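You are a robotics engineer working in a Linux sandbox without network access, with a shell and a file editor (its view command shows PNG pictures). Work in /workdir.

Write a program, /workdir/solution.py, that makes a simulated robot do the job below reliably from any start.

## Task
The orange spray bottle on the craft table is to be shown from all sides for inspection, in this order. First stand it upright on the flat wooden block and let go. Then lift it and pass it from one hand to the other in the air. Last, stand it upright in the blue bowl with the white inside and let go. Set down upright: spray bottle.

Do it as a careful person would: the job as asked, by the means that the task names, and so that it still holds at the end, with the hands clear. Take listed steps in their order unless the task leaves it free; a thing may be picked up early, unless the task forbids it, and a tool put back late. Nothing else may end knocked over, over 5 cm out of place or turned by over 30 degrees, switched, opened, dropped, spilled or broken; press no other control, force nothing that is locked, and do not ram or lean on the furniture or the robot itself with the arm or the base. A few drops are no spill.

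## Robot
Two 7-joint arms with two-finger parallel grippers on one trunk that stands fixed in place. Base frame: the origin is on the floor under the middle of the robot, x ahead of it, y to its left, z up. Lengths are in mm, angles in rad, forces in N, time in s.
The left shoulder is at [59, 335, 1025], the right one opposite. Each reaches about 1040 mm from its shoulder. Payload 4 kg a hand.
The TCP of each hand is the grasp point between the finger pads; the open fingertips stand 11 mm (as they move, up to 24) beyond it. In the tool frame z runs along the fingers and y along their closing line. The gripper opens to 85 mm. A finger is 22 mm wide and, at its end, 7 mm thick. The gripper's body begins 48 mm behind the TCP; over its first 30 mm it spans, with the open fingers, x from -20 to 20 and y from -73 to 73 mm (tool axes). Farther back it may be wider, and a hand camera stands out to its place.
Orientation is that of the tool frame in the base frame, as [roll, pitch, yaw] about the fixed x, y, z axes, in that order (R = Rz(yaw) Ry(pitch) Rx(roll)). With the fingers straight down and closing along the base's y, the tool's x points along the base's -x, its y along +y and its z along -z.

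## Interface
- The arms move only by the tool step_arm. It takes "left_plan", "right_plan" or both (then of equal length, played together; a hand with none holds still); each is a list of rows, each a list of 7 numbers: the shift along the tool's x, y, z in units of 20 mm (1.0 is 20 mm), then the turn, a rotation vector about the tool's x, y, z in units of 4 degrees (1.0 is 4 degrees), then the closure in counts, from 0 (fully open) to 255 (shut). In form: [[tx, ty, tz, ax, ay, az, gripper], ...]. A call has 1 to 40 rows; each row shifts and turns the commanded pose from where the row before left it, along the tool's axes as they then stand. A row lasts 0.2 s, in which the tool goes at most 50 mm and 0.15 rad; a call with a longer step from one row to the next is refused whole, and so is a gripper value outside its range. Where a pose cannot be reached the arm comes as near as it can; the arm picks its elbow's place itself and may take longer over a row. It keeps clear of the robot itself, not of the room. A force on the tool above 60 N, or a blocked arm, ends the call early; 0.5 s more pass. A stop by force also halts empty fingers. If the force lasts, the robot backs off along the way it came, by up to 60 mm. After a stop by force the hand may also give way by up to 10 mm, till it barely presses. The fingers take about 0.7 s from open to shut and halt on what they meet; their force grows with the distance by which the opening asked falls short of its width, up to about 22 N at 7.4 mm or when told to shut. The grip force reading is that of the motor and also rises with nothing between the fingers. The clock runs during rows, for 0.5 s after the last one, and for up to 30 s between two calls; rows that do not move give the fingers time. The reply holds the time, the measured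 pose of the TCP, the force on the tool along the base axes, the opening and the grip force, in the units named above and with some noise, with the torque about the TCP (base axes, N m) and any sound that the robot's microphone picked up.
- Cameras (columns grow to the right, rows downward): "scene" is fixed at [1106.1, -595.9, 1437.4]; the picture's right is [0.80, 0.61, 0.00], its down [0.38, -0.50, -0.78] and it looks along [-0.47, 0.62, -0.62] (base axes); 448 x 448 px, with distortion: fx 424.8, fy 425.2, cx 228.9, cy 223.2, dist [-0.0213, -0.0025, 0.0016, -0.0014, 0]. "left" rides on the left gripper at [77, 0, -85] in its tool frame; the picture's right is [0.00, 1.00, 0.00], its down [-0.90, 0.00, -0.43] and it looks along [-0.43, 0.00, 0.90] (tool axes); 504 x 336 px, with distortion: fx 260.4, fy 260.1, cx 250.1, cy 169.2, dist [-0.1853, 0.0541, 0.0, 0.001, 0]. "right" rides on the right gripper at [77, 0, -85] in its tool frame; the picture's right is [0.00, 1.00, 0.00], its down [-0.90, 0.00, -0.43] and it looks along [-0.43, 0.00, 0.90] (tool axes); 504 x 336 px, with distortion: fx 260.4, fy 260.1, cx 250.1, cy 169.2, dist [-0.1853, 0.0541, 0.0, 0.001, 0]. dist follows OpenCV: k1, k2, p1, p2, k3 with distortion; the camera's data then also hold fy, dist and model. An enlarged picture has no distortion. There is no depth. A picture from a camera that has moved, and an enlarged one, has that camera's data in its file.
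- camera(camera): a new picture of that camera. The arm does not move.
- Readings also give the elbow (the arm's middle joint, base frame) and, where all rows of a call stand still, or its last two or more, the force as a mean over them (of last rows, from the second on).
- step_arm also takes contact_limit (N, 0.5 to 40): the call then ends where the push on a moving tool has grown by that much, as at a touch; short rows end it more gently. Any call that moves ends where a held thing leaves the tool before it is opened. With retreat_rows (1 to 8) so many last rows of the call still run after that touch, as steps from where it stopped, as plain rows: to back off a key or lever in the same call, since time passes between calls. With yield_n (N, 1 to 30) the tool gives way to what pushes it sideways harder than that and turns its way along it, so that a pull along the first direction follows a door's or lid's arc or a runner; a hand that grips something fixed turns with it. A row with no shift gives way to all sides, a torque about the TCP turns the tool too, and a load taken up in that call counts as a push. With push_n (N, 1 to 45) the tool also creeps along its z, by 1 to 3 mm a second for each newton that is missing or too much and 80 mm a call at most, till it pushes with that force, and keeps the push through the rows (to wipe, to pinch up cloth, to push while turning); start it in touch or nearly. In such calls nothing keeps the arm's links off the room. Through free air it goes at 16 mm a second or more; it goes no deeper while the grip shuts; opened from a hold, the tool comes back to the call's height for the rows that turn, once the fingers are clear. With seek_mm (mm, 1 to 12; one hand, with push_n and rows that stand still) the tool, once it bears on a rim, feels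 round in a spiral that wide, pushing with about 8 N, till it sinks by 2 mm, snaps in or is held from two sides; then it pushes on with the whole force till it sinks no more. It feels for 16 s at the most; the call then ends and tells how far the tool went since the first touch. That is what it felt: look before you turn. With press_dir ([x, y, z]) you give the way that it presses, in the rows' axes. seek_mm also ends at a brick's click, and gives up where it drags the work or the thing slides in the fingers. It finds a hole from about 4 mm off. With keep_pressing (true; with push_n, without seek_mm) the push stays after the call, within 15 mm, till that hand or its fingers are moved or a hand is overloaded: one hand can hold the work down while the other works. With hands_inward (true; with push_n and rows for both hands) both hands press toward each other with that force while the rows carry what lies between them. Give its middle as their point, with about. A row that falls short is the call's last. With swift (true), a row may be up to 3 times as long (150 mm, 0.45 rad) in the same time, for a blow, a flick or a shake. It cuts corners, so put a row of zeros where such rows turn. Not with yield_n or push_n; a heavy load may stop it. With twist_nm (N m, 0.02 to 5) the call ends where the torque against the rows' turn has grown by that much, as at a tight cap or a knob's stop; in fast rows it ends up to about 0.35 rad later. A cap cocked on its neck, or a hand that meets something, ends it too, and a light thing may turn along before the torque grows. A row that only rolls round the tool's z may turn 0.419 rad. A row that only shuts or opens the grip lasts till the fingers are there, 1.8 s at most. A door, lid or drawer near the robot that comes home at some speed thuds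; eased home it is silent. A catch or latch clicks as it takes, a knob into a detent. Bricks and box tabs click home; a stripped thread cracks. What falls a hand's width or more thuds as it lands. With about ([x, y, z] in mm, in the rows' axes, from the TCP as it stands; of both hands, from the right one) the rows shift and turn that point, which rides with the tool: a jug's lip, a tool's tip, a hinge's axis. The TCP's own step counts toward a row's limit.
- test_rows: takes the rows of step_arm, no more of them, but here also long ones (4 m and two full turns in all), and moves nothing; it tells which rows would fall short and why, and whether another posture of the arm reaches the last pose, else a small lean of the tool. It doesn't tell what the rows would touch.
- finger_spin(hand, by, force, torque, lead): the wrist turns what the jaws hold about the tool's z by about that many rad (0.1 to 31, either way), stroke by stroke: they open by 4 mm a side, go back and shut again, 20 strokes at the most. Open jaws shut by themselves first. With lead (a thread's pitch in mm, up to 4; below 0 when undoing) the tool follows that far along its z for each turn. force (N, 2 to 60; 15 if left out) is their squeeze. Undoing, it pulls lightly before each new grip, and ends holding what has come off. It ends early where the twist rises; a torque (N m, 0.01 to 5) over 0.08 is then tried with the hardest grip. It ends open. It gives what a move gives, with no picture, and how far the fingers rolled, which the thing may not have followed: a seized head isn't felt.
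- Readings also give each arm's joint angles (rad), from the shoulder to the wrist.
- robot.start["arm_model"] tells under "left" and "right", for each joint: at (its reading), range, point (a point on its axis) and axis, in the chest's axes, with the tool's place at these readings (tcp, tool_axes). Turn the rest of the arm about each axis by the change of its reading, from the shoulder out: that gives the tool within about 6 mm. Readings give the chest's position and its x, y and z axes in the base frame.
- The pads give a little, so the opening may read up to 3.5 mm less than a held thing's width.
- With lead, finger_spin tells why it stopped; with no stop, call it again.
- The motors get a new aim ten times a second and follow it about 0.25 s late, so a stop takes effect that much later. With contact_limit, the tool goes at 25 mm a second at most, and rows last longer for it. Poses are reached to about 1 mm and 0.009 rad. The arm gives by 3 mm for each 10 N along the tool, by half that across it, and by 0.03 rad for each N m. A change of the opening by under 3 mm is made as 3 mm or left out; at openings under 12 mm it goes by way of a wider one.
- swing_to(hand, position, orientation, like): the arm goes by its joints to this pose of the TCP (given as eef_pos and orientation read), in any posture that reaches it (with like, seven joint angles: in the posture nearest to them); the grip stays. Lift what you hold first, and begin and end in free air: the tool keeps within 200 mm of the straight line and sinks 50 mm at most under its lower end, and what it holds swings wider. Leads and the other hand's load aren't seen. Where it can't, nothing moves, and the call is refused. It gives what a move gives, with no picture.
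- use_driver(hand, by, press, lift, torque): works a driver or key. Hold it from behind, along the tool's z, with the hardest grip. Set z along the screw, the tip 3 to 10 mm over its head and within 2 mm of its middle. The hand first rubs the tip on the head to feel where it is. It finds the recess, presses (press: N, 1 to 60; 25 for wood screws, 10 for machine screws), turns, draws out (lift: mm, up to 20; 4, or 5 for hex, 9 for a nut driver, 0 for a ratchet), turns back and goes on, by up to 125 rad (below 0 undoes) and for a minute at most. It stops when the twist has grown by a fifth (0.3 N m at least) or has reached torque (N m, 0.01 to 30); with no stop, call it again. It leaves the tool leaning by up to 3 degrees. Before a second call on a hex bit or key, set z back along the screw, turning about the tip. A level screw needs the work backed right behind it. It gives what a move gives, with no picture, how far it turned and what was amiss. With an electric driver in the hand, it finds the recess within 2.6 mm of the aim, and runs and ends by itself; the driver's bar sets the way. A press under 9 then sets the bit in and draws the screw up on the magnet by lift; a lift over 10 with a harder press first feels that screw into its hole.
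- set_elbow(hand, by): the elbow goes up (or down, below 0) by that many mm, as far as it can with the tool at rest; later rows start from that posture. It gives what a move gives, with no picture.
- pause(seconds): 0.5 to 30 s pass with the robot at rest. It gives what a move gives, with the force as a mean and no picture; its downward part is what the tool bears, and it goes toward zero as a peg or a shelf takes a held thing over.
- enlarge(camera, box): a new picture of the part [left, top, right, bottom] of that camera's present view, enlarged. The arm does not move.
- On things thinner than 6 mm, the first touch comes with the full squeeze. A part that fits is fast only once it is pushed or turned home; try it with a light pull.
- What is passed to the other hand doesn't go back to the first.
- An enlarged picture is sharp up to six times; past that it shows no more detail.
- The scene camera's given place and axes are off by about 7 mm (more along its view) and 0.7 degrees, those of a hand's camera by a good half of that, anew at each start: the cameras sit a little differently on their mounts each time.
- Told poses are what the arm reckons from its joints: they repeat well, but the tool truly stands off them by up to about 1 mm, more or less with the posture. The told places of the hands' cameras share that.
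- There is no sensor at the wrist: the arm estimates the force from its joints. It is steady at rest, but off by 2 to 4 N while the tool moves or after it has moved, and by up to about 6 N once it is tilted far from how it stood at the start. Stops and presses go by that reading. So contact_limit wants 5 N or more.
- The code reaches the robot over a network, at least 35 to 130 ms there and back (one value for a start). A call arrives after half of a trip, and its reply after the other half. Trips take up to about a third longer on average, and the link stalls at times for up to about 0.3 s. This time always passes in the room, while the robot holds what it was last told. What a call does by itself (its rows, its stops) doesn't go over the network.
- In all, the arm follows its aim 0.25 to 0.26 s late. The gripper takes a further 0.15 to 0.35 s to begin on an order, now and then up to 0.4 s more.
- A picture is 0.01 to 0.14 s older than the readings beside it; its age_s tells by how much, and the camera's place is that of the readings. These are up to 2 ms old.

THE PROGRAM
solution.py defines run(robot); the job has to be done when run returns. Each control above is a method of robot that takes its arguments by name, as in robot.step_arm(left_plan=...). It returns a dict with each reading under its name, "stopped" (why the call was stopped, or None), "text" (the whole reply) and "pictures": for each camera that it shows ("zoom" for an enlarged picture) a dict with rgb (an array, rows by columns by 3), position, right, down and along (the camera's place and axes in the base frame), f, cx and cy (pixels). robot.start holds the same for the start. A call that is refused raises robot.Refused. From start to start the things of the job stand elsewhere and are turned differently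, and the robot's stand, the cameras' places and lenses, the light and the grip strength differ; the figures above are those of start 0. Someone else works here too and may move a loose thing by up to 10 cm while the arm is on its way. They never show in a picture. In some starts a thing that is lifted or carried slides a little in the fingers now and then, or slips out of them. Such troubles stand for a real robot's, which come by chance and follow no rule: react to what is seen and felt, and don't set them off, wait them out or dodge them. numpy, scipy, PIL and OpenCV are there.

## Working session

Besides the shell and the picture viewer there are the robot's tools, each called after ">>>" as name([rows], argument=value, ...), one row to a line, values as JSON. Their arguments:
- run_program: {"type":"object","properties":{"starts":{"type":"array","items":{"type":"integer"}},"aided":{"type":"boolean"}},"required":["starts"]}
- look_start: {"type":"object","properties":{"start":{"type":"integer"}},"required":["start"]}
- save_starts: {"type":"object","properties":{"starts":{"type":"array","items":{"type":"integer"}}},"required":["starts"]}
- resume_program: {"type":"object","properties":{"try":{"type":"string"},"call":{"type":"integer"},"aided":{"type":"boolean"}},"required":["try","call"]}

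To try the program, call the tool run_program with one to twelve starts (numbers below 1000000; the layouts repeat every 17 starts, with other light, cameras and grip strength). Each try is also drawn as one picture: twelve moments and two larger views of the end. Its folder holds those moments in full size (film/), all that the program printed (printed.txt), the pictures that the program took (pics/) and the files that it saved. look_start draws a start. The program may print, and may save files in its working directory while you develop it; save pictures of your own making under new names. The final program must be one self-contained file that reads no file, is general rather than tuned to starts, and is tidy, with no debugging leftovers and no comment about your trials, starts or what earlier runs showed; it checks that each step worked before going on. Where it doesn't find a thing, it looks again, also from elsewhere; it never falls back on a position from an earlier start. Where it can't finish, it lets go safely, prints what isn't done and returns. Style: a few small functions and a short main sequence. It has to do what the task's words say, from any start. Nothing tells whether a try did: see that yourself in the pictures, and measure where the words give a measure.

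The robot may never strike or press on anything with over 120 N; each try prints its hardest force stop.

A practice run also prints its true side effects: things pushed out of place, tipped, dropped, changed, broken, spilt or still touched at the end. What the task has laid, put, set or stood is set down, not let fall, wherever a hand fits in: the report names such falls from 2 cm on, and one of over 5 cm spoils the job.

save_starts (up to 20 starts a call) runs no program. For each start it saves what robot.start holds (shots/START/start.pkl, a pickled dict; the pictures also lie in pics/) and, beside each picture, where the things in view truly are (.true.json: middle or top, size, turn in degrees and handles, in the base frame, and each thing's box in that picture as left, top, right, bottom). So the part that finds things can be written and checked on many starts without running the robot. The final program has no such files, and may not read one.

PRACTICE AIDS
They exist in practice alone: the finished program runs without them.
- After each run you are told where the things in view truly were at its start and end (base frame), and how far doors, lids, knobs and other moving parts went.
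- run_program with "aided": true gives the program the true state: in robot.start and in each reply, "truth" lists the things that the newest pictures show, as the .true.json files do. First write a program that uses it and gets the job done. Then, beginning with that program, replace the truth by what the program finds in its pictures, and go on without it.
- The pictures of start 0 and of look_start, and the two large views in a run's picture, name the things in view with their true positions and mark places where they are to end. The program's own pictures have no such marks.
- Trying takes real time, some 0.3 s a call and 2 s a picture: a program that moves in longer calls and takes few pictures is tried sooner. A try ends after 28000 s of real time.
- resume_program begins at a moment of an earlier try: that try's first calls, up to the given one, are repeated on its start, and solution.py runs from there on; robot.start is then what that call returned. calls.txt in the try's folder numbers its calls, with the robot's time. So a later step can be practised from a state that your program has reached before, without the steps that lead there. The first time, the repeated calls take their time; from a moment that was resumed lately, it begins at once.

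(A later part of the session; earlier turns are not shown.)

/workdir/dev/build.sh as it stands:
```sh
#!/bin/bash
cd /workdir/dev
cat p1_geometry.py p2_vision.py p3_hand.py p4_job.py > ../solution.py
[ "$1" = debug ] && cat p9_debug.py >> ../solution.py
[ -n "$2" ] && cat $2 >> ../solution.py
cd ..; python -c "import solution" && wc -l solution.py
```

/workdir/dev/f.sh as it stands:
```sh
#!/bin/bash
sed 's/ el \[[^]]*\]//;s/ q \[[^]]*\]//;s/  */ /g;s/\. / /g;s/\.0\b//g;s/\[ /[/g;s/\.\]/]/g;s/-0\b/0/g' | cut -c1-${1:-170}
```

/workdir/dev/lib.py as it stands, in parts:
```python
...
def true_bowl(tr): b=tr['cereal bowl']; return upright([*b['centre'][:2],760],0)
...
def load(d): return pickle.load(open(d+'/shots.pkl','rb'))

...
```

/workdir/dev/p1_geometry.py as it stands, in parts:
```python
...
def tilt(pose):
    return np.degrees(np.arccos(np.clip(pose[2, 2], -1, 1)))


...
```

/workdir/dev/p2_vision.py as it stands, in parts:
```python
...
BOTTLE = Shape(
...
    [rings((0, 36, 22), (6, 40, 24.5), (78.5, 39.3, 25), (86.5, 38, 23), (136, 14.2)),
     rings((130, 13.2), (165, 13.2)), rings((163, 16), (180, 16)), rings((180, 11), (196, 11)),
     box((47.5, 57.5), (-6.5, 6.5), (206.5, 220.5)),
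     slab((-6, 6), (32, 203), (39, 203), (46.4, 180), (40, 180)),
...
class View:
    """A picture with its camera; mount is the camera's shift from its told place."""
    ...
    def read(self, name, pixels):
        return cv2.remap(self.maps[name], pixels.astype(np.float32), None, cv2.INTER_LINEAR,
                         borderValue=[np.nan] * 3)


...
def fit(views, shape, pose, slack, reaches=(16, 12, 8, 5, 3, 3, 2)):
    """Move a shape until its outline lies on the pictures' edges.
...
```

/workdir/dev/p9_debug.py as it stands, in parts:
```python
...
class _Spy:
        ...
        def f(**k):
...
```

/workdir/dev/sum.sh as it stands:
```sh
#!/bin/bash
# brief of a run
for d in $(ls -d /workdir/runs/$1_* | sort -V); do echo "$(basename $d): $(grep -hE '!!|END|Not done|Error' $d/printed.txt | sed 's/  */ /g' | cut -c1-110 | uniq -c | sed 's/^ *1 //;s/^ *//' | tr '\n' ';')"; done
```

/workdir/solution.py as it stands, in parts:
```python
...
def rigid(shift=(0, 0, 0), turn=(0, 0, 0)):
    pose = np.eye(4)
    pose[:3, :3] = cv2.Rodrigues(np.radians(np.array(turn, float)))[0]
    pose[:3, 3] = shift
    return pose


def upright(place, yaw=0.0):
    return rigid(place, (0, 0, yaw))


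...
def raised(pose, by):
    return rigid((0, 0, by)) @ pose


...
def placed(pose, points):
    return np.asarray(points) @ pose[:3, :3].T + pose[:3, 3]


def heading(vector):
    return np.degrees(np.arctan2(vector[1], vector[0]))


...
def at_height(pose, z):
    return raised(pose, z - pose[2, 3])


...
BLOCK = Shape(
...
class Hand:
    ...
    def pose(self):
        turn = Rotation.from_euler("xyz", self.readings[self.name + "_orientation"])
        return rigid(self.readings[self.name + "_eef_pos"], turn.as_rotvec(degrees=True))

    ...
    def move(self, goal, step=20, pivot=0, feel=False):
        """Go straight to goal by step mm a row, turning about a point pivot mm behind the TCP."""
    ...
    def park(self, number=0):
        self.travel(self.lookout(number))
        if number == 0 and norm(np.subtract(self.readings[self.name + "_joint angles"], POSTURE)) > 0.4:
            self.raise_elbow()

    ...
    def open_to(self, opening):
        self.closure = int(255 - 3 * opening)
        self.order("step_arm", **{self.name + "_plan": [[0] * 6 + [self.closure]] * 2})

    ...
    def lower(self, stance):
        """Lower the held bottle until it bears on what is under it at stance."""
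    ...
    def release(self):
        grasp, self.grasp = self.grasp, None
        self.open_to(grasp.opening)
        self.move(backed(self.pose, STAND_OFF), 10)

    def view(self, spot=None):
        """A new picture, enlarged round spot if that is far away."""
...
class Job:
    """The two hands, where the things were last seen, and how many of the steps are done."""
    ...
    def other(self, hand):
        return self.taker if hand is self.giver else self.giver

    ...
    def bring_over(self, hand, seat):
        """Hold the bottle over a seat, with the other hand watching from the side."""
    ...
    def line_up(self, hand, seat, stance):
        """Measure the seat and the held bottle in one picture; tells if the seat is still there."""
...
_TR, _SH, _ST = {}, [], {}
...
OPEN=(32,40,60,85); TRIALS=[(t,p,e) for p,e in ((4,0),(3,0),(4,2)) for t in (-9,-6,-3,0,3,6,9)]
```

```bash
cd /workdir; dev/sum.sh 016; paste <(grep -h TRIAL runs/016_start15/printed.txt) <(grep -h TRIAL runs/016_start16/printed.txt) | sed 's/TRIAL//g' | dev/f.sh
```

```text
016_start15: !!SETBACK the left hand got no proper hold;END done 3 real 372 cpu 10;
016_start16: END done 2 real 514 cpu 9;
 -9 4 0 z923 [4 1 -1] [4, 4, 4, 4, 7] [-4 -21 1] dyaw -13	 -9 4 0 z923 [3 -3 0] [4, 4, 4, 7, 10] [9 18 0] dyaw -13
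 -6 4 0 z923 [3 1 -1] [4, 4, 5, 8, 11] [-1 24 1] dyaw -2	 -6 4 0 z922 [2 -2 0] [4, 3, 4, 6, 11] [9 19 0] dyaw -13
 -3 4 0 z922 [4 2 -1] [4, 5, 5, 5, 5] [5 5 -1] dyaw -1	 -3 4 0 z922 [3 -2 0] [4, 4, 4, 7, 10] [9 18 1] dyaw -17
 0 4 0 z921 [4 1 -1] [5, 5, 6, 6, 6] [5 5 -1] dyaw -1	 0 4 0 z922 [2 -2 0] [4, 3, 3, 6, 11] [9 17 -1] dyaw -12
 3 4 0 z921 [4 2 -1] [4, 5, 6, 6, 6] [5 5 -1] dyaw -1	 3 4 0 z920 [2 -2 0] [4, 4, 5, 7, 11] [7 -20 0] dyaw 4
 6 4 0 z920 [4 1 -1] [5, 5, 6, 7, 6] [4 7 -1] dyaw 0	 6 4 0 z921 [3 0 -1] [4, 4, 5, 7, 11] [9 19 0] dyaw -9
 9 4 0 z921 [4 1 -1] [5, 5, 6, 6, 6] [4 3 -1] dyaw 0	 9 4 0 z921 [3 1 0] [4, 4, 4, 7, 11] [7 19 2] dyaw -18
 -9 3 0 z921 [2 2 0] [4, 4, 5, 5, 5] [3 4 -1] dyaw 0	 -9 3 0 z922 [2 -1 0] [3, 3, 3, 7, 11] [7 19 1] dyaw -16
 -6 3 0 z922 [3 1 0] [4, 4, 5, 5, 5] [3 5 -1] dyaw -1	 -6 3 0 z921 [2 -1 -1] [3, 3, 4, 6, 11] [5 16 1] dyaw -20
 -3 3 0 z922 [2 1 0] [3, 4, 5, 7, 7] [3 11 -1] dyaw -1	 -3 3 0 z920 [0 -1 0] [3, 3, 4, 4, 4] [1 -5 -1] dyaw -7
 0 3 0 z922 [3 2 -1] [4, 4, 6, 7, 7] [4 8 -1] dyaw 0	 0 3 0 z921 [1 -2 0] [4, 4, 5, 4, 4] [1 -4 -1] dyaw -6
 3 3 0 z922 [4 2 -1] [4, 5, 6, 7, 7] [4 7 -1] dyaw -1	 3 3 0 z922 [0 -2 0] [3, 3, 3, 6, 10] [7 19 1] dyaw -10
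 6 3 0 z923 [3 3 -1] [5, 5, 5, 5, 5] [4 4 -1] dyaw 0	 6 3 0 z922 [1 -1 0] [3, 4, 4, 4, 4] [1 -4 -1] dyaw -5
	 9 3 0 z922 [1 0 0] [3, 3, 4, 6, 7] [1 -9 -1] dyaw -4
	 -9 4 2 z922 [0 1 1] [4, 3, 3, 6, 10] [5 18 0] dyaw -16
	 -6 4 2 z922 [0 1 1] [4, 3, 4, 5, 9] [4 17 2] dyaw -28
	 -3 4 2 z923 [-2 2 2] [4, 3, 3, 5, 10] [6 21 1] dyaw -12
	 0 4 2 z923 [-1 1 2] [4, 3, 4, 4, 4] [1 2 -1] dyaw -4
	 3 4 2 z922 [-1 1 1] [4, 3, 3, 6, 12] [5 19 1] dyaw -14
	 6 4 2 z922 [0 3 0] [4, 3, 4, 7, 10] [3 16 0] dyaw -24
	 9 4 2 z920 [-2 1 1] [2, 2, 2, 7, 7] [0 -8 -1] dyaw -6
```

```bash
cd /workdir; cat > dev/x_bowl.py <<'E'

_sd=Job.set_down
def sd(self,hand,seat):
    if seat is BLOCK: return _sd(self,hand,seat)
    stance=self.bring_over(hand,seat); T=lambda: _TR['small spray bottle']
    for turn,pitch,drop in TRIALS:
        W=_TR['cereal bowl']
        rest=upright(0,turn)@rigid((0,0,70),(0,pitch,0))@rigid((0,0,-70))
        if not hand.grasp:
            hand.open_to(60); hand.open_to(44); hand.move(at_height(hand.pose,921),3); hand.open_to(34); hand.open_to(17)
            hand.move(raised(hand.pose,18),8); hand.grasp=G._replace(width=hand.readings['left_opening'])
        B=hand.pose@inv(hand.grasp.tool); B=B@upright(0,T()['yaw']+180-heading(B[:3,0])); hand.grasp=hand.grasp._replace(tool=inv(B)@hand.pose)
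        hand.move(raised(stance@rest,18)@hand.grasp.tool,10)
        self.line_up(hand,seat,stance); last=stance@rest
        hand.lower(stance@rest); b=[T()]; z=hand.pose[2,3]; G=hand.grasp; hand.grasp=None
        hand.open_to(32); b.append(T()); hand.move(at_height(hand.pose,921-drop),3); b.append(T())
        for w in OPEN: hand.open_to(w); b.append(T())
        [h.view(placed(stance,(0,0,110))) for h in self.hands]
        hand.open_to(85); b.append(T())
        yaw=heading(last[:3,0]); loc=lambda b: np.round(placed(inv(upright((*W['centre'][:2],771+112.3),yaw)@rigid((9.5,0,0))),b['centre']))
        print('TRIAL',turn,pitch,drop,'z%.0f'%z,loc(b[0]),[x['tilt'] for x in b],loc(b[-1]),'dyaw %.0f'%((b[-1]['yaw']-yaw)%360-180))
    hand.grasp=G; hand.release(); hand.park(); self.other(hand).park(); raise SystemExit
Job.set_down=sd
_r2=run
def run(robot):
    try: _r2(robot)
    except SystemExit: pass
E
dev/build.sh debug x_bowl.py; echo "OPEN=(85,); TRIALS=[(t,p,e) for p,e in ((0,3),(4,3),(2,3)) for t in (-9,-6,-3,0,3,6,9)]" >> solution.py
```

```text
817 solution.py
```

>>> run_program(starts=[15,16], aided=true)

```text
start 15: the program crashed; ended at 138 s after 75 calls; force stops 0; side effects: spray is still touched; picture: runs/017_start15/film.png
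truly, at the start (base frame, mm): small spray bottle middle [778.0, 55.0, 872.0], turned -16.0 degrees; wooden base middle [826.0, -262.0, 767.0], turned 88.0 degrees; cereal bowl middle [853.0, 228.0, 794.0], turned -54.0 degrees; small spray bottle trigger middle [748.0, 63.0, 940.0], turned to -0.0 degrees (shut 0.0, open 20.0)
truly, at the end (base frame, mm): small spray bottle middle [750.0, -49.0, 872.0], turned 49.0 degrees; wooden base middle [826.0, -262.0, 767.0], turned 88.0 degrees; cereal bowl middle [853.0, 228.0, 794.0], turned -54.0 degrees; small spray bottle trigger middle [730.0, -72.0, 940.0], turned to -0.0 degrees (shut 0.0, open 20.0); paper beak middle [1035.0, -165.0, 761.0], its own corners [[1024.0, -151.0, 761.0], [1031.0, -182.0, 761.0], [1046.0, -179.0, 761.0], [1039.0, -148.0, 761.0]], 100% lying open; paper tail middle [1040.0, -250.0, 761.0], its own corners [[1032.0, -221.0, 761.0], [1027.0, -269.0, 762.0], [1034.0, -272.0, 762.0], [1068.0, -238.0, 761.0]], 100% lying open; stapler top middle [1144.0, -134.0, 795.0], turned to -8.8 degrees (shut -9.0, open -140.0); stapler middle [1153.0, -135.0, 769.0], turned 172.0 degrees; staple magazine middle [1158.0, -136.0, 775.0], turned to -6.6 degrees (shut -7.0, open 2.0); paper wing middle [1120.0, -275.0, 761.0], its own corners [[1099.0, -261.0, 761.0], [1128.0, -302.0, 762.0], [1131.0, -301.0, 762.0], [1127.0, -250.0, 761.0]], 100% lying open; pencil middle [1179.0, 12.0, 764.0], turned 128.0 degrees
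truly, parts that move: small spray bottle trigger turns from 0 (shut) to 20 (open) degrees: -0 at the start, -0 to -0 on the way, -0 at the end; stapler top turns from -9 (shut) to -140 (open) degrees: -8.8 at the start, -8.8 to -8.8 on the way, -8.8 at the end; staple magazine turns from -7 (shut) to 2 (open) degrees: -6.6 at the start, -6.6 to -6.6 on the way, -6.6 at the end
                                                                                                                                                                                                                                                                                                                                                                                                                                                                                                                                                                                                                                                                                                                                                                                                                                                                                                                                                                                                
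Traceback (most recent call last):
  File "solution.py", line 722, in run
    job.advance()
    ~~~~~~~~~~~^^
  File "solution.py", line 709, in advance
    self.pass_over()
    ~~~~~~~~~~~~~~^^
  File "solution.py", line 664, in pass_over
    self.take_over(by_neck(180 - abs(yaw)))
    ~~~~~~~~~~~~~~^^^^^^^^^^^^^^^^^^^^^^^^^
  File "solution.py", line 680, in take_over
    self.taker.close(grasp)
    ~~~~~~~~~~~~~~~~^^^^^^^
  File "solution.py", line 408, in close
    raise Setback(f"the {self.name} hand got no proper hold")
<run_path>.Setback: the left hand got no proper hold

During handling of the above exception, another exception occurred:

Traceback (most recent call last):
  File "solution.py", line 816, in run
    try: _r2(robot)
         ~~~^^^^^^^
  File "solution.py", line 788, in run
    try: _run(_Spy(robot))
         ~~~~^^^^^^^^^^^^^
  File "solution.py", line 725, in run
    job.let_go()
    ~~~~~~~~~~^^
  File "solution.py", line 696, in let_go
    hand.lower(self.at["bottle"])
    ~~~~~~~~~~^^^^^^^^^^^^^^^^^^^
  File "solution.py", line 413, in lower
    self.move(raised(tool, 10), 8)
    ~~~~~~~~~^^^^^^^^^^^^^^^^^^^^^
  File "solution.py", line 376, in move
    raise Setback(f"the {self.name} arm fell short ({reply['stopped']})")
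<run_path>.Setback: the right arm fell short (None)

start 16: the program ran to its end; ended at 492 s after 352 calls; force stops 0; side effects: none; picture: runs/017_start16/film.png
truly, at the start (base frame, mm): small spray bottle middle [855.0, 0.0, 872.0], turned 132.0 degrees; wooden base middle [885.0, -215.0, 767.0], turned -156.0 degrees; cereal bowl middle [822.0, 295.0, 794.0], turned 116.0 degrees
truly, at the end (base frame, mm): small spray bottle middle [809.0, 310.0, 883.0], turned -18.0 degrees; wooden base middle [885.0, -215.0, 767.0], turned -156.0 degrees; cereal bowl middle [822.0, 294.0, 794.0], turned 116.0 degrees; small spray bottle trigger middle [769.0, 332.0, 942.0], turned to -0.0 degrees (shut 0.0, open 20.0)
truly, parts that move: small spray bottle trigger turns from 0 (shut) to 20 (open) degrees: -0 at the start, -0 to -0 on the way, -0 at the end; stapler top turns from -9 (shut) to -140 (open) degrees: -8.8 at the start, -8.8 to -8.8 on the way, -8.8 at the end; staple magazine turns from -7 (shut) to 2 (open) degrees: -6.6 at the start, -6.6 to -6.6 on the way, -6.6 at the end
```

```bash
cd /workdir; dev/sum.sh 017; paste <(grep -h TRIAL runs/017_start15/printed.txt) <(grep -h TRIAL runs/017_start16/printed.txt) | sed 's/TRIAL//g' | dev/f.sh
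```

```text
017_start15: !!SETBACK the left hand got no proper hold;!!SETBACK the right arm fell short (None);END done 1 real 122 cpu 7;
017_start16: !!SETBACK the bottle slipped in the left hand;6  !!SETBACK the bottle is not where it was;Not done: standing it in the bowl;END done 2 real 435 cpu 24;
	 -9 0 3 z919 [-1 1 0] [1, 2, 2, 11, 11] [0 -17 -1] dyaw 0
	 -6 0 3 z921 [-1 0 0] [1, 2, 2, 4, 4] [-1 -5 0] dyaw -1
	 -3 0 3 z922 [0 1 1] [1, 2, 2, 11, 11] [-1 -17 -1] dyaw 1
	 0 0 3 z920 [-1 0 0] [1, 1, 2, 5, 5] [-1 -7 0] dyaw 0
	 3 0 3 z922 [0 0 1] [1, 2, 2, 10, 10] [-2 -19 -1] dyaw 0
	 6 0 3 z921 [-1 1 0] [1, 1, 1, 10, 10] [-1 -18 -1] dyaw 0
	 9 0 3 z921 [-2 1 1] [1, 2, 2, 11, 11] [-1 -17 -1] dyaw 0
	 -9 4 3 z921 [2 1 1] [4, 4, 5, 7, 7] [3 -6 -1] dyaw 1
	 -6 4 3 z922 [3 0 0] [4, 3, 3, 3, 3] [3 2 -1] dyaw 2
	 -3 4 3 z920 [3 0 0] [4, 4, 5, 5, 5] [5 -3 -1] dyaw -2
	 0 4 3 z922 [3 -1 -1] [4, 4, 5, 6, 6] [4 -6 -1] dyaw 2
	 3 4 3 z922 [2 -1 0] [4, 4, 4, 7, 7] [3 -8 -1] dyaw 1
	 6 4 3 z921 [3 -1 -1] [4, 4, 5, 6, 6] [4 -4 -1] dyaw 0
```

```bash
cd /workdir; grep -B12 -A9 -m1 'SETBACK' runs/017_start15/printed.txt | dev/f.sh 150; echo;  grep -B6 -A8 -m1 'SETBACK' runs/017_start16/printed.txt | dev/f.sh 150; grep -A2 -m1 'measure_bottle NONE' -B3 runs/017_start16/printed.txt | dev/f.sh
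```

```text
58 pass_over/take/close/open_to r 104.3 [823 -267 828] op 63.4 F [1 -1 -3] B [821, -268, 886] 19 0 
59 pass_over/take/close/open_to r 105.7 [823 -267 828] op 50.9 F [0 -1 -3] B [821, -268, 886] 19 0 
60 pass_over/carry/move r 108.5 [824 -267 933] op 49.9 F [0 -1 -9] B [818, -266, 953] 17 5 
61 pass_over/carry/move r 112.6 [745 -46 932] op 49.9 F [2 -1 -6] B [742, -49, 953] 88 5 
62 pass_over/take_over/move l 116.2 [617 124 1029] op 85.1 F [-2 -1 -1] B [742, -49, 952] 88 5 
64 pass_over/take_over/move l 119.6 [748 68 1029] op 85.1 F [-2 -4 0] B [742, -49, 952] 88 5 
 # take_over* bottle [751.4 -39.2 842.3] yaw -92 tilt 4.5 share 0.86 err [0.2 0.2 2.2] yaw 0 truetilt 5
66 pass_over/take_over/open_to l 120.8 [749 68 1029] op 85.1 F [-2 -4 0] B [742, -49, 952] 88 5 
67 pass_over/take_over/move l 122 [743 43 993] op 85.1 F [0 -2 0] B [742, -49, 952] 88 5 
68 pass_over/take_over/move l 124.2 [739 -33 991] op 85.1 F [0 -2 0] B [742, -49, 952] 88 5 
69 pass_over/take_over/close/open_to l 125.9 [739 -32 993] op 40 F [-1 -5 -1] B [742, -49, 952] 88 5 
70 pass_over/take_over/close/open_to l 127.3 [739 -32 993] op 32.6 F [-1 -4 0] B [742, -49, 952] 88 5 
 !!SETBACK the left hand got no proper hold
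the left hand got no proper hold
71 let_go/release/open_to l 128.9 [740 -32 992] op 84.8 F [-1 -5 -1] B [742, -49, 952] 88 5 
72 let_go/release/move l 131.7 [743 68 993] op 84.8 F [0 -4 0] B [742, -49, 952] 88 5 
73 let_go/carry/move r 133.9 [745 -45 854] op 49.9 F [2 1 -6] B [742, -49, 874] 88 5 
74 let_go/carry/move r 136.6 [746 -44 853] op 49.9 F [1 0 -7] B [741, -46, 873] 48 4 
75 let_go/lower/move r 138 [753 -46 849] op 49.9 F [0 -5 21] B [750, -49, 872] 49 0 
 !!SETBACK the right arm fell short (None)
END done 1 real 122 cpu 7
 

286 sd/open_to l 402.4 [807 301 917] op 44 F [0 3 -1] B [810, 302, 882] -11 6 
287 sd/move l 403.6 [808 300 922] op 44 F [2 2 -1] B [810, 302, 882] -11 6 
288 sd/open_to l 405 [808 300 922] op 34 F [1 2 -1] B [809, 299, 882] -11 5 
289 sd/open_to l 406.4 [808 300 922] op 32.4 F [1 2 -1] B [809, 298, 882] -11 5 
290 sd/move l 408.4 [807 300 941] op 32.4 F [0 3 -7] B [809, 298, 901] -11 5 
291 sd/move l 409.4 [808 300 937] op 27.5 F [1 2 -6] B [810, 298, 898] -8 5 
 !!SETBACK the bottle slipped in the left hand
the bottle slipped in the left hand
292 let_go/release/open_to l 411.4 [808 301 937] op 85.3 F [2 3 -5] B [796, 276, 897] -21 8 
293 let_go/release/move l 415 [712 327 925] op 85.3 F [1 2 -2] B [809, 309, 883] -18 15 
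294 survey/find/park/travel/move r 416.2 [696 72 1090] op 85.3 F [1 0 -1] B [809, 310, 883] -18 15 
295 survey/find/park/travel/move r 421.3 [560 -501 1089] op 85.3 F [0 0 -2] B [809, 310, 883] -18 15 
296 survey/find/park/travel/move l 423.1 [711 328 1090] op 85.3 F [1 2 -3] B [809, 310, 883] -18 15 
297 survey/find/park/travel/move l 426.4 [559 500 1089] op 85.3 F [2 1 -1] B [809, 310, 883] -18 15 
 # search* bottle [819.2 304.3 760 ] yaw 130 tilt 0 share 0.60 err [4 1.5 -10.7] yaw -31.6 truetilt 15
```

```bash
cd /workdir; cat > /tmp/s.py <<'E'
exec(open('/workdir/dev/lib.py').read())
for d,dl in (('runs/016_start15',0),('runs/016_start16',180),('runs/017_start16',180)):
    A=[s for s in load(d) if s['tag']=='sd/view']; out=[]
    for i in range(0,len(A),2):
        S=A[i:i+2]; b=S[1]['truth']['small spray bottle']; W=true_bowl(S[1]['truth']); views=[View(s['pic'],s['mount']) for s in S]
        st=upright((*(W[:2,3]+1),771),heading(S[1]['tool']['left'][:3,2])-dl)
        o='%2d:'%b['tilt']
        for vs in (views,views[:1]):
            G=[st@rigid((0,0,25),(r,2,0))@rigid((0,0,-25)) for r in (0,-5,5,-10,10)]
            p,sh=max((fit(vs,BOTTLE,g,(5,5,0,3,3,6)) for g in G),key=lambda f:f[1])
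            o+=' %4.1f(%2.0f)'%(tilt(p),norm(placed(p,(9.5,0,112.3))-b['centre']))
        out.append(o)
    for i in range(0,len(out),5): print(' | '.join(out[i:i+5]))
    print()
E
python /tmp/s.py
```

```text
 7:  7.1( 3)  9.5( 8) | 11:  8.4( 2)  7.9( 3) |  5:  3.7( 0)  5.3( 6) |  6:  3.4( 1)  3.2( 1) |  6:  3.1( 1)  4.9( 4)
 6:  2.3( 2)  3.4( 8) |  6:  3.3( 1)  2.7( 1) |  5:  3.8( 2)  4.7( 5) |  5:  3.6( 2)  5.2( 5) |  7:  2.5( 2)  2.2( 4)
 7:  3.0( 1)  2.4( 2) |  7:  2.9( 3)  2.4( 2) |  5:  3.4( 1)  3.5( 5)

10:  8.5( 1) 12.5(19) | 10:  9.8( 3) 17.0(12) | 10:  9.4( 4) 11.0(15) | 11: 10.6( 2) 16.9(11) | 11: 10.1( 2)  8.1( 4)
11: 10.2( 3) 16.5(11) | 11:  8.8( 4)  7.0(11) | 11: 10.0( 3) 15.8(13) | 11:  9.2( 3)  8.4(14) |  4:  4.9( 1)  3.1( 2)
 4:  4.9( 1)  4.3( 3) | 10:  9.2( 3) 16.1(12) |  4:  4.6( 1)  3.9( 1) |  7:  6.5( 1)  4.5( 6) | 10:  9.3( 3) 16.5(12)
 9:  2.1( 3)  7.6(16) | 10:  9.6( 4) 11.5(16) |  4:  4.3( 1)  7.2(11) | 12: 10.3( 3)  7.8(10) | 10:  7.3( 1)  7.1(10)
 7:  7.2( 0)  6.8( 1)

11:  8.6( 1)  4.4( 2) |  4:  1.3( 4)  0.7( 8) | 11:  9.8( 2)  5.3( 3) |  5:  3.6( 1)  3.5( 4) | 10: 10.3( 1)  5.8( 5)
10:  9.9( 1)  6.2( 5) | 11:  7.8( 3)  6.5( 5) |  7:  7.3( 1)  4.1( 2) |  3:  3.3( 1)  7.8( 4) |  5:  4.8( 0)  8.0( 1)
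 6:  4.4( 1)  4.4( 1) |  7:  5.5( 1)  4.1( 2) |  6:  5.9( 1)  5.7( 5)
```

```bash
cd /workdir/dev && cat build.sh && cat p1_geometry.py p2_vision.py
```

```text
#!/bin/bash
cd /workdir/dev
cat p1_geometry.py p2_vision.py p3_hand.py p4_job.py > ../solution.py
[ "$1" = debug ] && cat p9_debug.py >> ../solution.py
[ -n "$2" ] && cat $2 >> ../solution.py
cd ..; python -c "import solution" && wc -l solution.py
"""Stand the spray bottle on the block, pass it between the hands, stand it in the bowl.

Lengths are in mm, angles in degrees, poses are 4 x 4 matrices in the base frame.
A thing's frame has its origin in the middle of its foot; the bottle's x is its nozzle's way.
"""
from collections import namedtuple
from itertools import product

import cv2
import numpy as np
from numpy.linalg import inv, norm
from scipy.spatial.transform import Rotation

TABLE = 760.0
BLOCK_HEIGHT, BOWL_HEIGHT, BOWL_RADIUS, BOWL_SEAT = 14.0, 68.0, 75.0, 11.0


# ---------------------------------------------------------------- poses

def rigid(shift=(0, 0, 0), turn=(0, 0, 0)):
    pose = np.eye(4)
    pose[:3, :3] = cv2.Rodrigues(np.radians(np.array(turn, float)))[0]
    pose[:3, 3] = shift
    return pose


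def upright(place, yaw=0.0):
    return rigid(place, (0, 0, yaw))


def pointing(place, yaw, dip=0.0):
    """Tool pose with the camera on top, pointing along yaw and dip below the level."""
    return upright(place, yaw) @ rigid(turn=(0, 90 + dip, 0)) @ rigid(turn=(0, 0, 180))


def raised(pose, by):
    return rigid((0, 0, by)) @ pose


def backed(pose, by):
    return pose @ rigid((0, 0, -by))


def placed(pose, points):
    return np.asarray(points) @ pose[:3, :3].T + pose[:3, 3]


def heading(vector):
    return np.degrees(np.arctan2(vector[1], vector[0]))


def tilt(pose):
    return np.degrees(np.arccos(np.clip(pose[2, 2], -1, 1)))


def turn_between(a, b):
    return Rotation.from_matrix(a[:3, :3].T @ b[:3, :3]).as_rotvec(degrees=True)


def apart(a, b):
    return norm(a[:2, 3] - b[:2, 3])




def at_height(pose, z):
    return raised(pose, z - pose[2, 3])


def passes(a, b, thing):
    """How near the way from pose a to pose b comes to a thing, seen from above."""
    return norm(np.linspace(a[:2, 3], b[:2, 3], 30) - thing[:2, 3], axis=1).min()
# ---------------------------------------------------------------- shapes

def rings(*sections):
    """Corners of a convex solid from its sections: (z, radius) or (z, half length, half width)."""
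    t = np.linspace(0, 2 * np.pi, 32, endpoint=False)
    circle = np.c_[np.cos(t), np.sin(t)]
    oval = np.sign(circle) * np.abs(circle) ** 0.8
    return np.vstack([np.c_[(oval if len(size) > 1 else circle) * size, z + 0 * t]
                      for z, *size in sections])


def slab(ys, *side_view):
    return np.array([(x, y, z) for x, z in side_view for y in ys], float)


def box(xs, ys, zs):
    return np.array(list(product(xs, ys, zs)), float)


def skin(*profile):
    """Points and outward normals (as long as their patches) of a surface turned from (z, radius)."""
    profile = np.array([(r, 0, z) for z, r in profile], float)
    patches = np.array([(profile[1:] + profile[:-1]) / 2, np.cross((0, 1, 0), np.diff(profile, axis=0))])
    return np.hstack([placed(upright(0, yaw), patches) for yaw in range(0, 360, 30)])


# enough: the share of the outline that must be seen. period: the turn after which it looks the same.
# skin: where the colour shows at any turn. parts: convex solids of that colour, which covers hide
# and out of which holes are cut.
Shape = namedtuple("Shape", "name colour enough period skin parts covers holes", defaults=([], []))
BOTTLE = Shape(
    "bottle", "orange", 0.55, 360, skin((5, 24), (45, 25), (85, 24), (110, 19), (135, 13), (180, 13)),
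    [rings((0, 36, 22), (6, 40, 24.5), (78.5, 39.3, 25), (86.5, 38, 23), (136, 14.2)),
     rings((130, 13.2), (165, 13.2)), rings((163, 16), (180, 16)), rings((180, 11), (196, 11)),
     box((47.5, 57.5), (-6.5, 6.5), (206.5, 220.5)),
     slab((-6, 6), (32, 203), (39, 203), (46.4, 180), (40, 180)),
     slab((-6, 6), (46.4, 180), (40, 180), (44.3, 156.3), (39.5, 156.3))],
    [slab((-13, 13), (45, 225), (-24, 222), (-30, 205), (-16, 194), (10, 194), (45, 205)),
     slab((-13, 13), (-24, 222), (-39, 185), (-33, 182), (-16, 194))])
BLOCK = Shape(
    "block", "wood", 0.5, 180, skin(*[(BLOCK_HEIGHT, r) for r in (54, 38, 22, 10)]),
    [box((-55, 55), (-40, 40), (0, BLOCK_HEIGHT))])
WALL = (8, 38), (20, 53), (35, 63), (52, 70.5), (BOWL_HEIGHT, 74.5)
BOWL = Shape("bowl", "blue", 0.2, 1, skin(*WALL), [rings(*WALL)], holes=[rings(WALL[-1])])
PAD = (-10.5, -40), (10.5, -40), (10.5, 9), (8.5, 11), (-8.5, 11), (-10.5, 9)
FINGERTIPS = Shape(
    "fingertips", "dark", 0.5, 180, None, [slab((42.5, 50), *PAD), slab((-42.5, -50), *PAD)],
    [box((0, 20), (46, 70), (-40, 2)), box((0, 20), (-46, -70), (-40, 2)),
     box((-12, 0), (-60, 60), (-45, -24))])

# How freely a fit may shift a thing along and turn it about x, y and z.
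ON_TABLE, STANDING, ANYHOW = (20, 20, 0, 0, 0, 30), (20, 20, 0, 2, 2, 30), (20, 20, 10, 10, 10, 30)
HELD_BY_BODY, HELD_BY_NECK, ROCKING = (6, 6, 8, 3, 3, 1), (4, 4, 0, 2, 2, 1), (8, 8, 0, 4, 4, 4)


# ---------------------------------------------------------------- seeing

def ramp(value, zero, one):
    return np.clip((value - zero) / (one - zero), 0, 1)


def white_point(rgb):
    """The table's colour in this picture: the coolest of the light, plain pixels."""
    rgb = rgb[::3, ::3].reshape(-1, 3)
    plain = rgb[(np.ptp(rgb, axis=1) < 0.3 * rgb.max(1)) & (rgb.min(1) > 90) & (rgb.max(1) < 250)]
    if len(plain) < 100:
        return np.full(3, 180, np.float32)
    cool = plain[:, 2] / plain[:, 0]
    return np.median(plain[cool >= np.median(cool)], axis=0)


def colour_maps(rgb):
    """How orange, wooden, blue and dark each pixel is (0 to 1); NaN where it may be hidden."""
    r, g, b = np.moveaxis(rgb / white_point(rgb) + 0.02, 2, 0)
    light = np.maximum(np.maximum(r, g), b)
    warm, hue = (r - b) / r, (g - b) / np.maximum(r - b, 0.01)
    wood = ramp(warm, 0.15, 0.3) * ramp(warm, 0.74, 0.62) * ramp(hue, 0.42, 0.55)
    maps = {"orange": ramp(warm, 0.45, 0.7) * ramp(hue, 0.72, 0.6),
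            "wood": cv2.morphologyEx(wood, cv2.MORPH_OPEN, np.ones((5, 5))),
            "blue": ramp((b - g) / b, 0.04, 0.3)}
    hidden = (light < 0.4) & (np.abs(r - b) < 0.3 * light)
    behind_bottle = cv2.dilate(maps["orange"], np.ones((3, 3))) > 0.95
    maps["orange"][hidden] = maps["wood"][hidden | behind_bottle] = maps["blue"][hidden] = np.nan
    maps["dark"] = ramp(light, 0.9, 0.25)
    return maps


class View:
    """A picture with its camera; mount is the camera's shift from its told place."""

    def __init__(self, picture, mount):
        self.axes = np.array([picture["right"], picture["down"], picture["along"]])
        self.eye = picture["position"] + mount @ self.axes
        self.focal = np.array([picture["f"], picture.get("fy", picture["f"])])
        self.centre = np.array([picture["cx"], picture["cy"]])
        self.lens = picture.get("dist", np.zeros(5))
        rgb = cv2.GaussianBlur(picture["rgb"].astype(np.float32), (0, 0), 0.6)
        self.maps = dict(colour_maps(rgb), rgb=rgb)

    def project(self, points):
        x, y, z = np.moveaxis((points - self.eye) @ self.axes.T, -1, 0)
        x, y = np.clip(np.array([x, y]) / np.maximum(z, 1), -3, 3)
        k1, k2, p1, p2, k3 = self.lens
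        r2 = x * x + y * y
        gain = 1 + r2 * (k1 + r2 * (k2 + r2 * k3)) + 2 * p1 * y + 2 * p2 * x
        return np.stack([x * gain + p2 * r2, y * gain + p1 * r2], -1) * self.focal + self.centre

    def scale(self, points):
        """Pixels per mm at these points."""
        return self.focal[0] / np.maximum((points - self.eye) @ self.axes[2], 20)

    def read(self, name, pixels):
        return cv2.remap(self.maps[name], pixels.astype(np.float32), None, cv2.INTER_LINEAR,
                         borderValue=[np.nan] * 3)


def silhouette(view, corners):
    """Points every 2 mm round a convex solid as this view sees it, and their outward normals."""
    pixels = view.project(corners)
    loop = cv2.convexHull(pixels.astype(np.float32), returnPoints=False)[:, 0]
    loop = np.append(loop, loop[0])
    sides, scale = np.diff(pixels[loop], axis=0), view.scale(corners.mean(0))
    along = np.append(0, np.cumsum(norm(sides, axis=1)))
    at = np.arange(scale, along[-1], 2 * scale)
    sides = sides[np.searchsorted(along, at) - 1]
    points = np.stack([np.interp(at, along, c) for c in corners[loop].T], -1)
    return points, sides[:, ::-1] * (1, -1) / norm(sides, axis=1)[:, None]


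def outline(view, shape, pose):
    """The points at which the shape's colour ends in this view, and the way out of it in pixels."""
    solids = [silhouette(view, placed(pose, solid)) for solid in shape.parts + shape.covers]
    pixels = [view.project(points) for points, _ in solids]
    found = [np.c_[silhouette(view, placed(pose, hole))] * (1, 1, 1, -1, -1) for hole in shape.holes]
    for i, (points, normals) in enumerate(solids[:len(shape.parts)]):
        beside = pixels[i] + 1.5 * view.scale(points)[:, None] * normals
        free = np.ones(len(points), bool)
        for j, (_, faces) in enumerate(solids):
            if j != i and len(faces):
                free &= (beside @ faces.T > (pixels[j] * faces).sum(1)).any(1)
        found.append(np.c_[points, normals][free])
    return np.split(np.vstack(found), [3], axis=1)


def edges(view, shape, pose, reach):
    """Outline points, how a shift moves them outward, how far off their edges lie and how clear."""
    points, normals = outline(view, shape, pose)
    if not len(points):
        return points, points, np.zeros(0), np.zeros(0)
    pixels, scale = view.project(points), view.scale(points)
    span = max(reach * scale.mean(), 2.5)
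    step = span / 14
    gap = int(np.ceil(max(1.8, 1.2 * scale.mean()) / step))
    offsets = np.arange(-14 - gap, 15 + gap) * step
    lines = pixels[:, None] + offsets[:, None] * normals[:, None]
    colour, rgb = view.read(shape.colour, lines), view.read("rgb", lines)
    near = np.lib.stride_tricks.sliding_window_view(colour, gap + 1, axis=1)
    contrast = np.nan_to_num(near[:, :-gap].max(2) - near[:, gap:].min(2))
    slope = np.nan_to_num(norm(np.gradient(rgb, axis=1), axis=2))[:, gap:-gap]
    offsets = offsets[gap:-gap]
    response = np.maximum(contrast, 0) * slope
    best = (response * (1 - 0.6 * (offsets / span) ** 2)).argmax(1)
    peak = response ** 2 * (np.abs(offsets - offsets[best, None]) <= max(1.5, 1.1 * step)) + 1e-9
    rates = ((view.project(points + np.eye(3)[:, None]) - pixels) * normals).sum(2) / scale
    clear = ramp(contrast[range(len(best)), best], 0.08, 0.5)
    clear[np.isnan(colour).any(1) & (clear < 0.5)] = np.nan
    return points, rates.T, peak @ offsets / peak.sum(1) / scale, clear


def fit(views, shape, pose, slack, reaches=(16, 12, 8, 5, 3, 3, 2)):
    """Move a shape until its outline lies on the pictures' edges.

    slack tells how freely it may shift along and turn about x, y and z. Each camera may be
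    off a little as well. Returns the pose and the share of its unhidden outline that was seen.
    """
    middle = np.vstack(shape.parts).mean(0)
    ranges = [norm(placed(pose, middle) - view.eye) for view in views]
    slack = np.append(slack, 0.006 * np.repeat(ranges, 3))
    moved = np.zeros(len(slack))
    for reach in reaches:
        pivot, rows, seen = placed(pose, middle), [], []
        for i, (view, off) in enumerate(zip(views, (moved * slack)[6:].reshape(-1, 3))):
            points, rates, miss, clear = edges(view, shape, rigid(off) @ pose, reach)
            rows.append(np.c_[rates, np.radians(np.cross(points - off - pivot, rates)),
                              np.kron(np.eye(len(views))[i], rates), miss, clear * 30 / (100 + ranges[i])])
            seen.extend(clear)
        rows = np.nan_to_num(np.vstack(rows))
        rates, miss, step = rows[:, :-2] * slack, rows[:, -2], 0 * moved
        for width in (1, 0.5, 0.3, 0.3):
            weighted = rates.T * rows[:, -1] / (1 + ((miss - rates @ step) / (width * reach)) ** 2)
            step = np.linalg.solve(weighted @ rates + np.eye(len(step)), weighted @ miss - moved)
        moved += step
        pose = rigid(pivot + (step * slack)[:3], (step * slack)[3:6]) @ rigid(-pivot) @ pose
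    return pose, np.nansum(seen) / max(np.isfinite(seen).sum(), 0.7 * len(seen) / len(views), 1)


def likely_places(views, shape, stance, count):
    """Where on the table, in this stance, the shape's colour shows on its skin and not beside it."""
    spots = np.array(list(product(range(620, 1020, 8), range(-520, 660, 8), [0])), float)
    points, normals = placed(stance, shape.skin[0]), shape.skin[1] @ stance[:3, :3].T
    areas, score = norm(normals, axis=1), 0
    for view in views:
        toward = view.eye - spots - points.mean(0)
        facing = toward / norm(toward, axis=1)[:, None] @ normals.T
        on, beside = [view.read(shape.colour, view.project(spots[:, None] + points + out))
                      for out in (0, 28 * normals / areas[:, None])]
        score += np.average(np.nan_to_num(on), 1, np.maximum(facing, 0) + 1e-9)
        score -= np.nansum(beside * (np.abs(facing) < 0.3 * areas), axis=1) * 3 / len(areas)
    for _ in range(count):
        best = spots[score.argmax()]
        yield rigid(best) @ stance
        score[norm(spots - best, axis=1) < 70] = -np.inf


def best_fit(views, shape, guesses, slack):
    """The fitted pose that shows most of the outline, or None if too little of it shows."""
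    pose, share = max((fit(views, shape, guess, slack) for guess in guesses), key=lambda f: f[1])
    return pose if share > shape.enough else None


def turned(shape, *poses):
    return [pose @ upright(0, yaw) for pose in poses for yaw in range(0, shape.period, 45)]


def search(views, shape, last_seen):
    """Look for a standing thing all over the table, and where it was last seen."""
    places = [*likely_places(views, shape, upright((0, 0, TABLE)), 2)]
    if last_seen is not None:
        places.append(last_seen)
    return best_fit(views, shape, turned(shape, *places), ON_TABLE)
```

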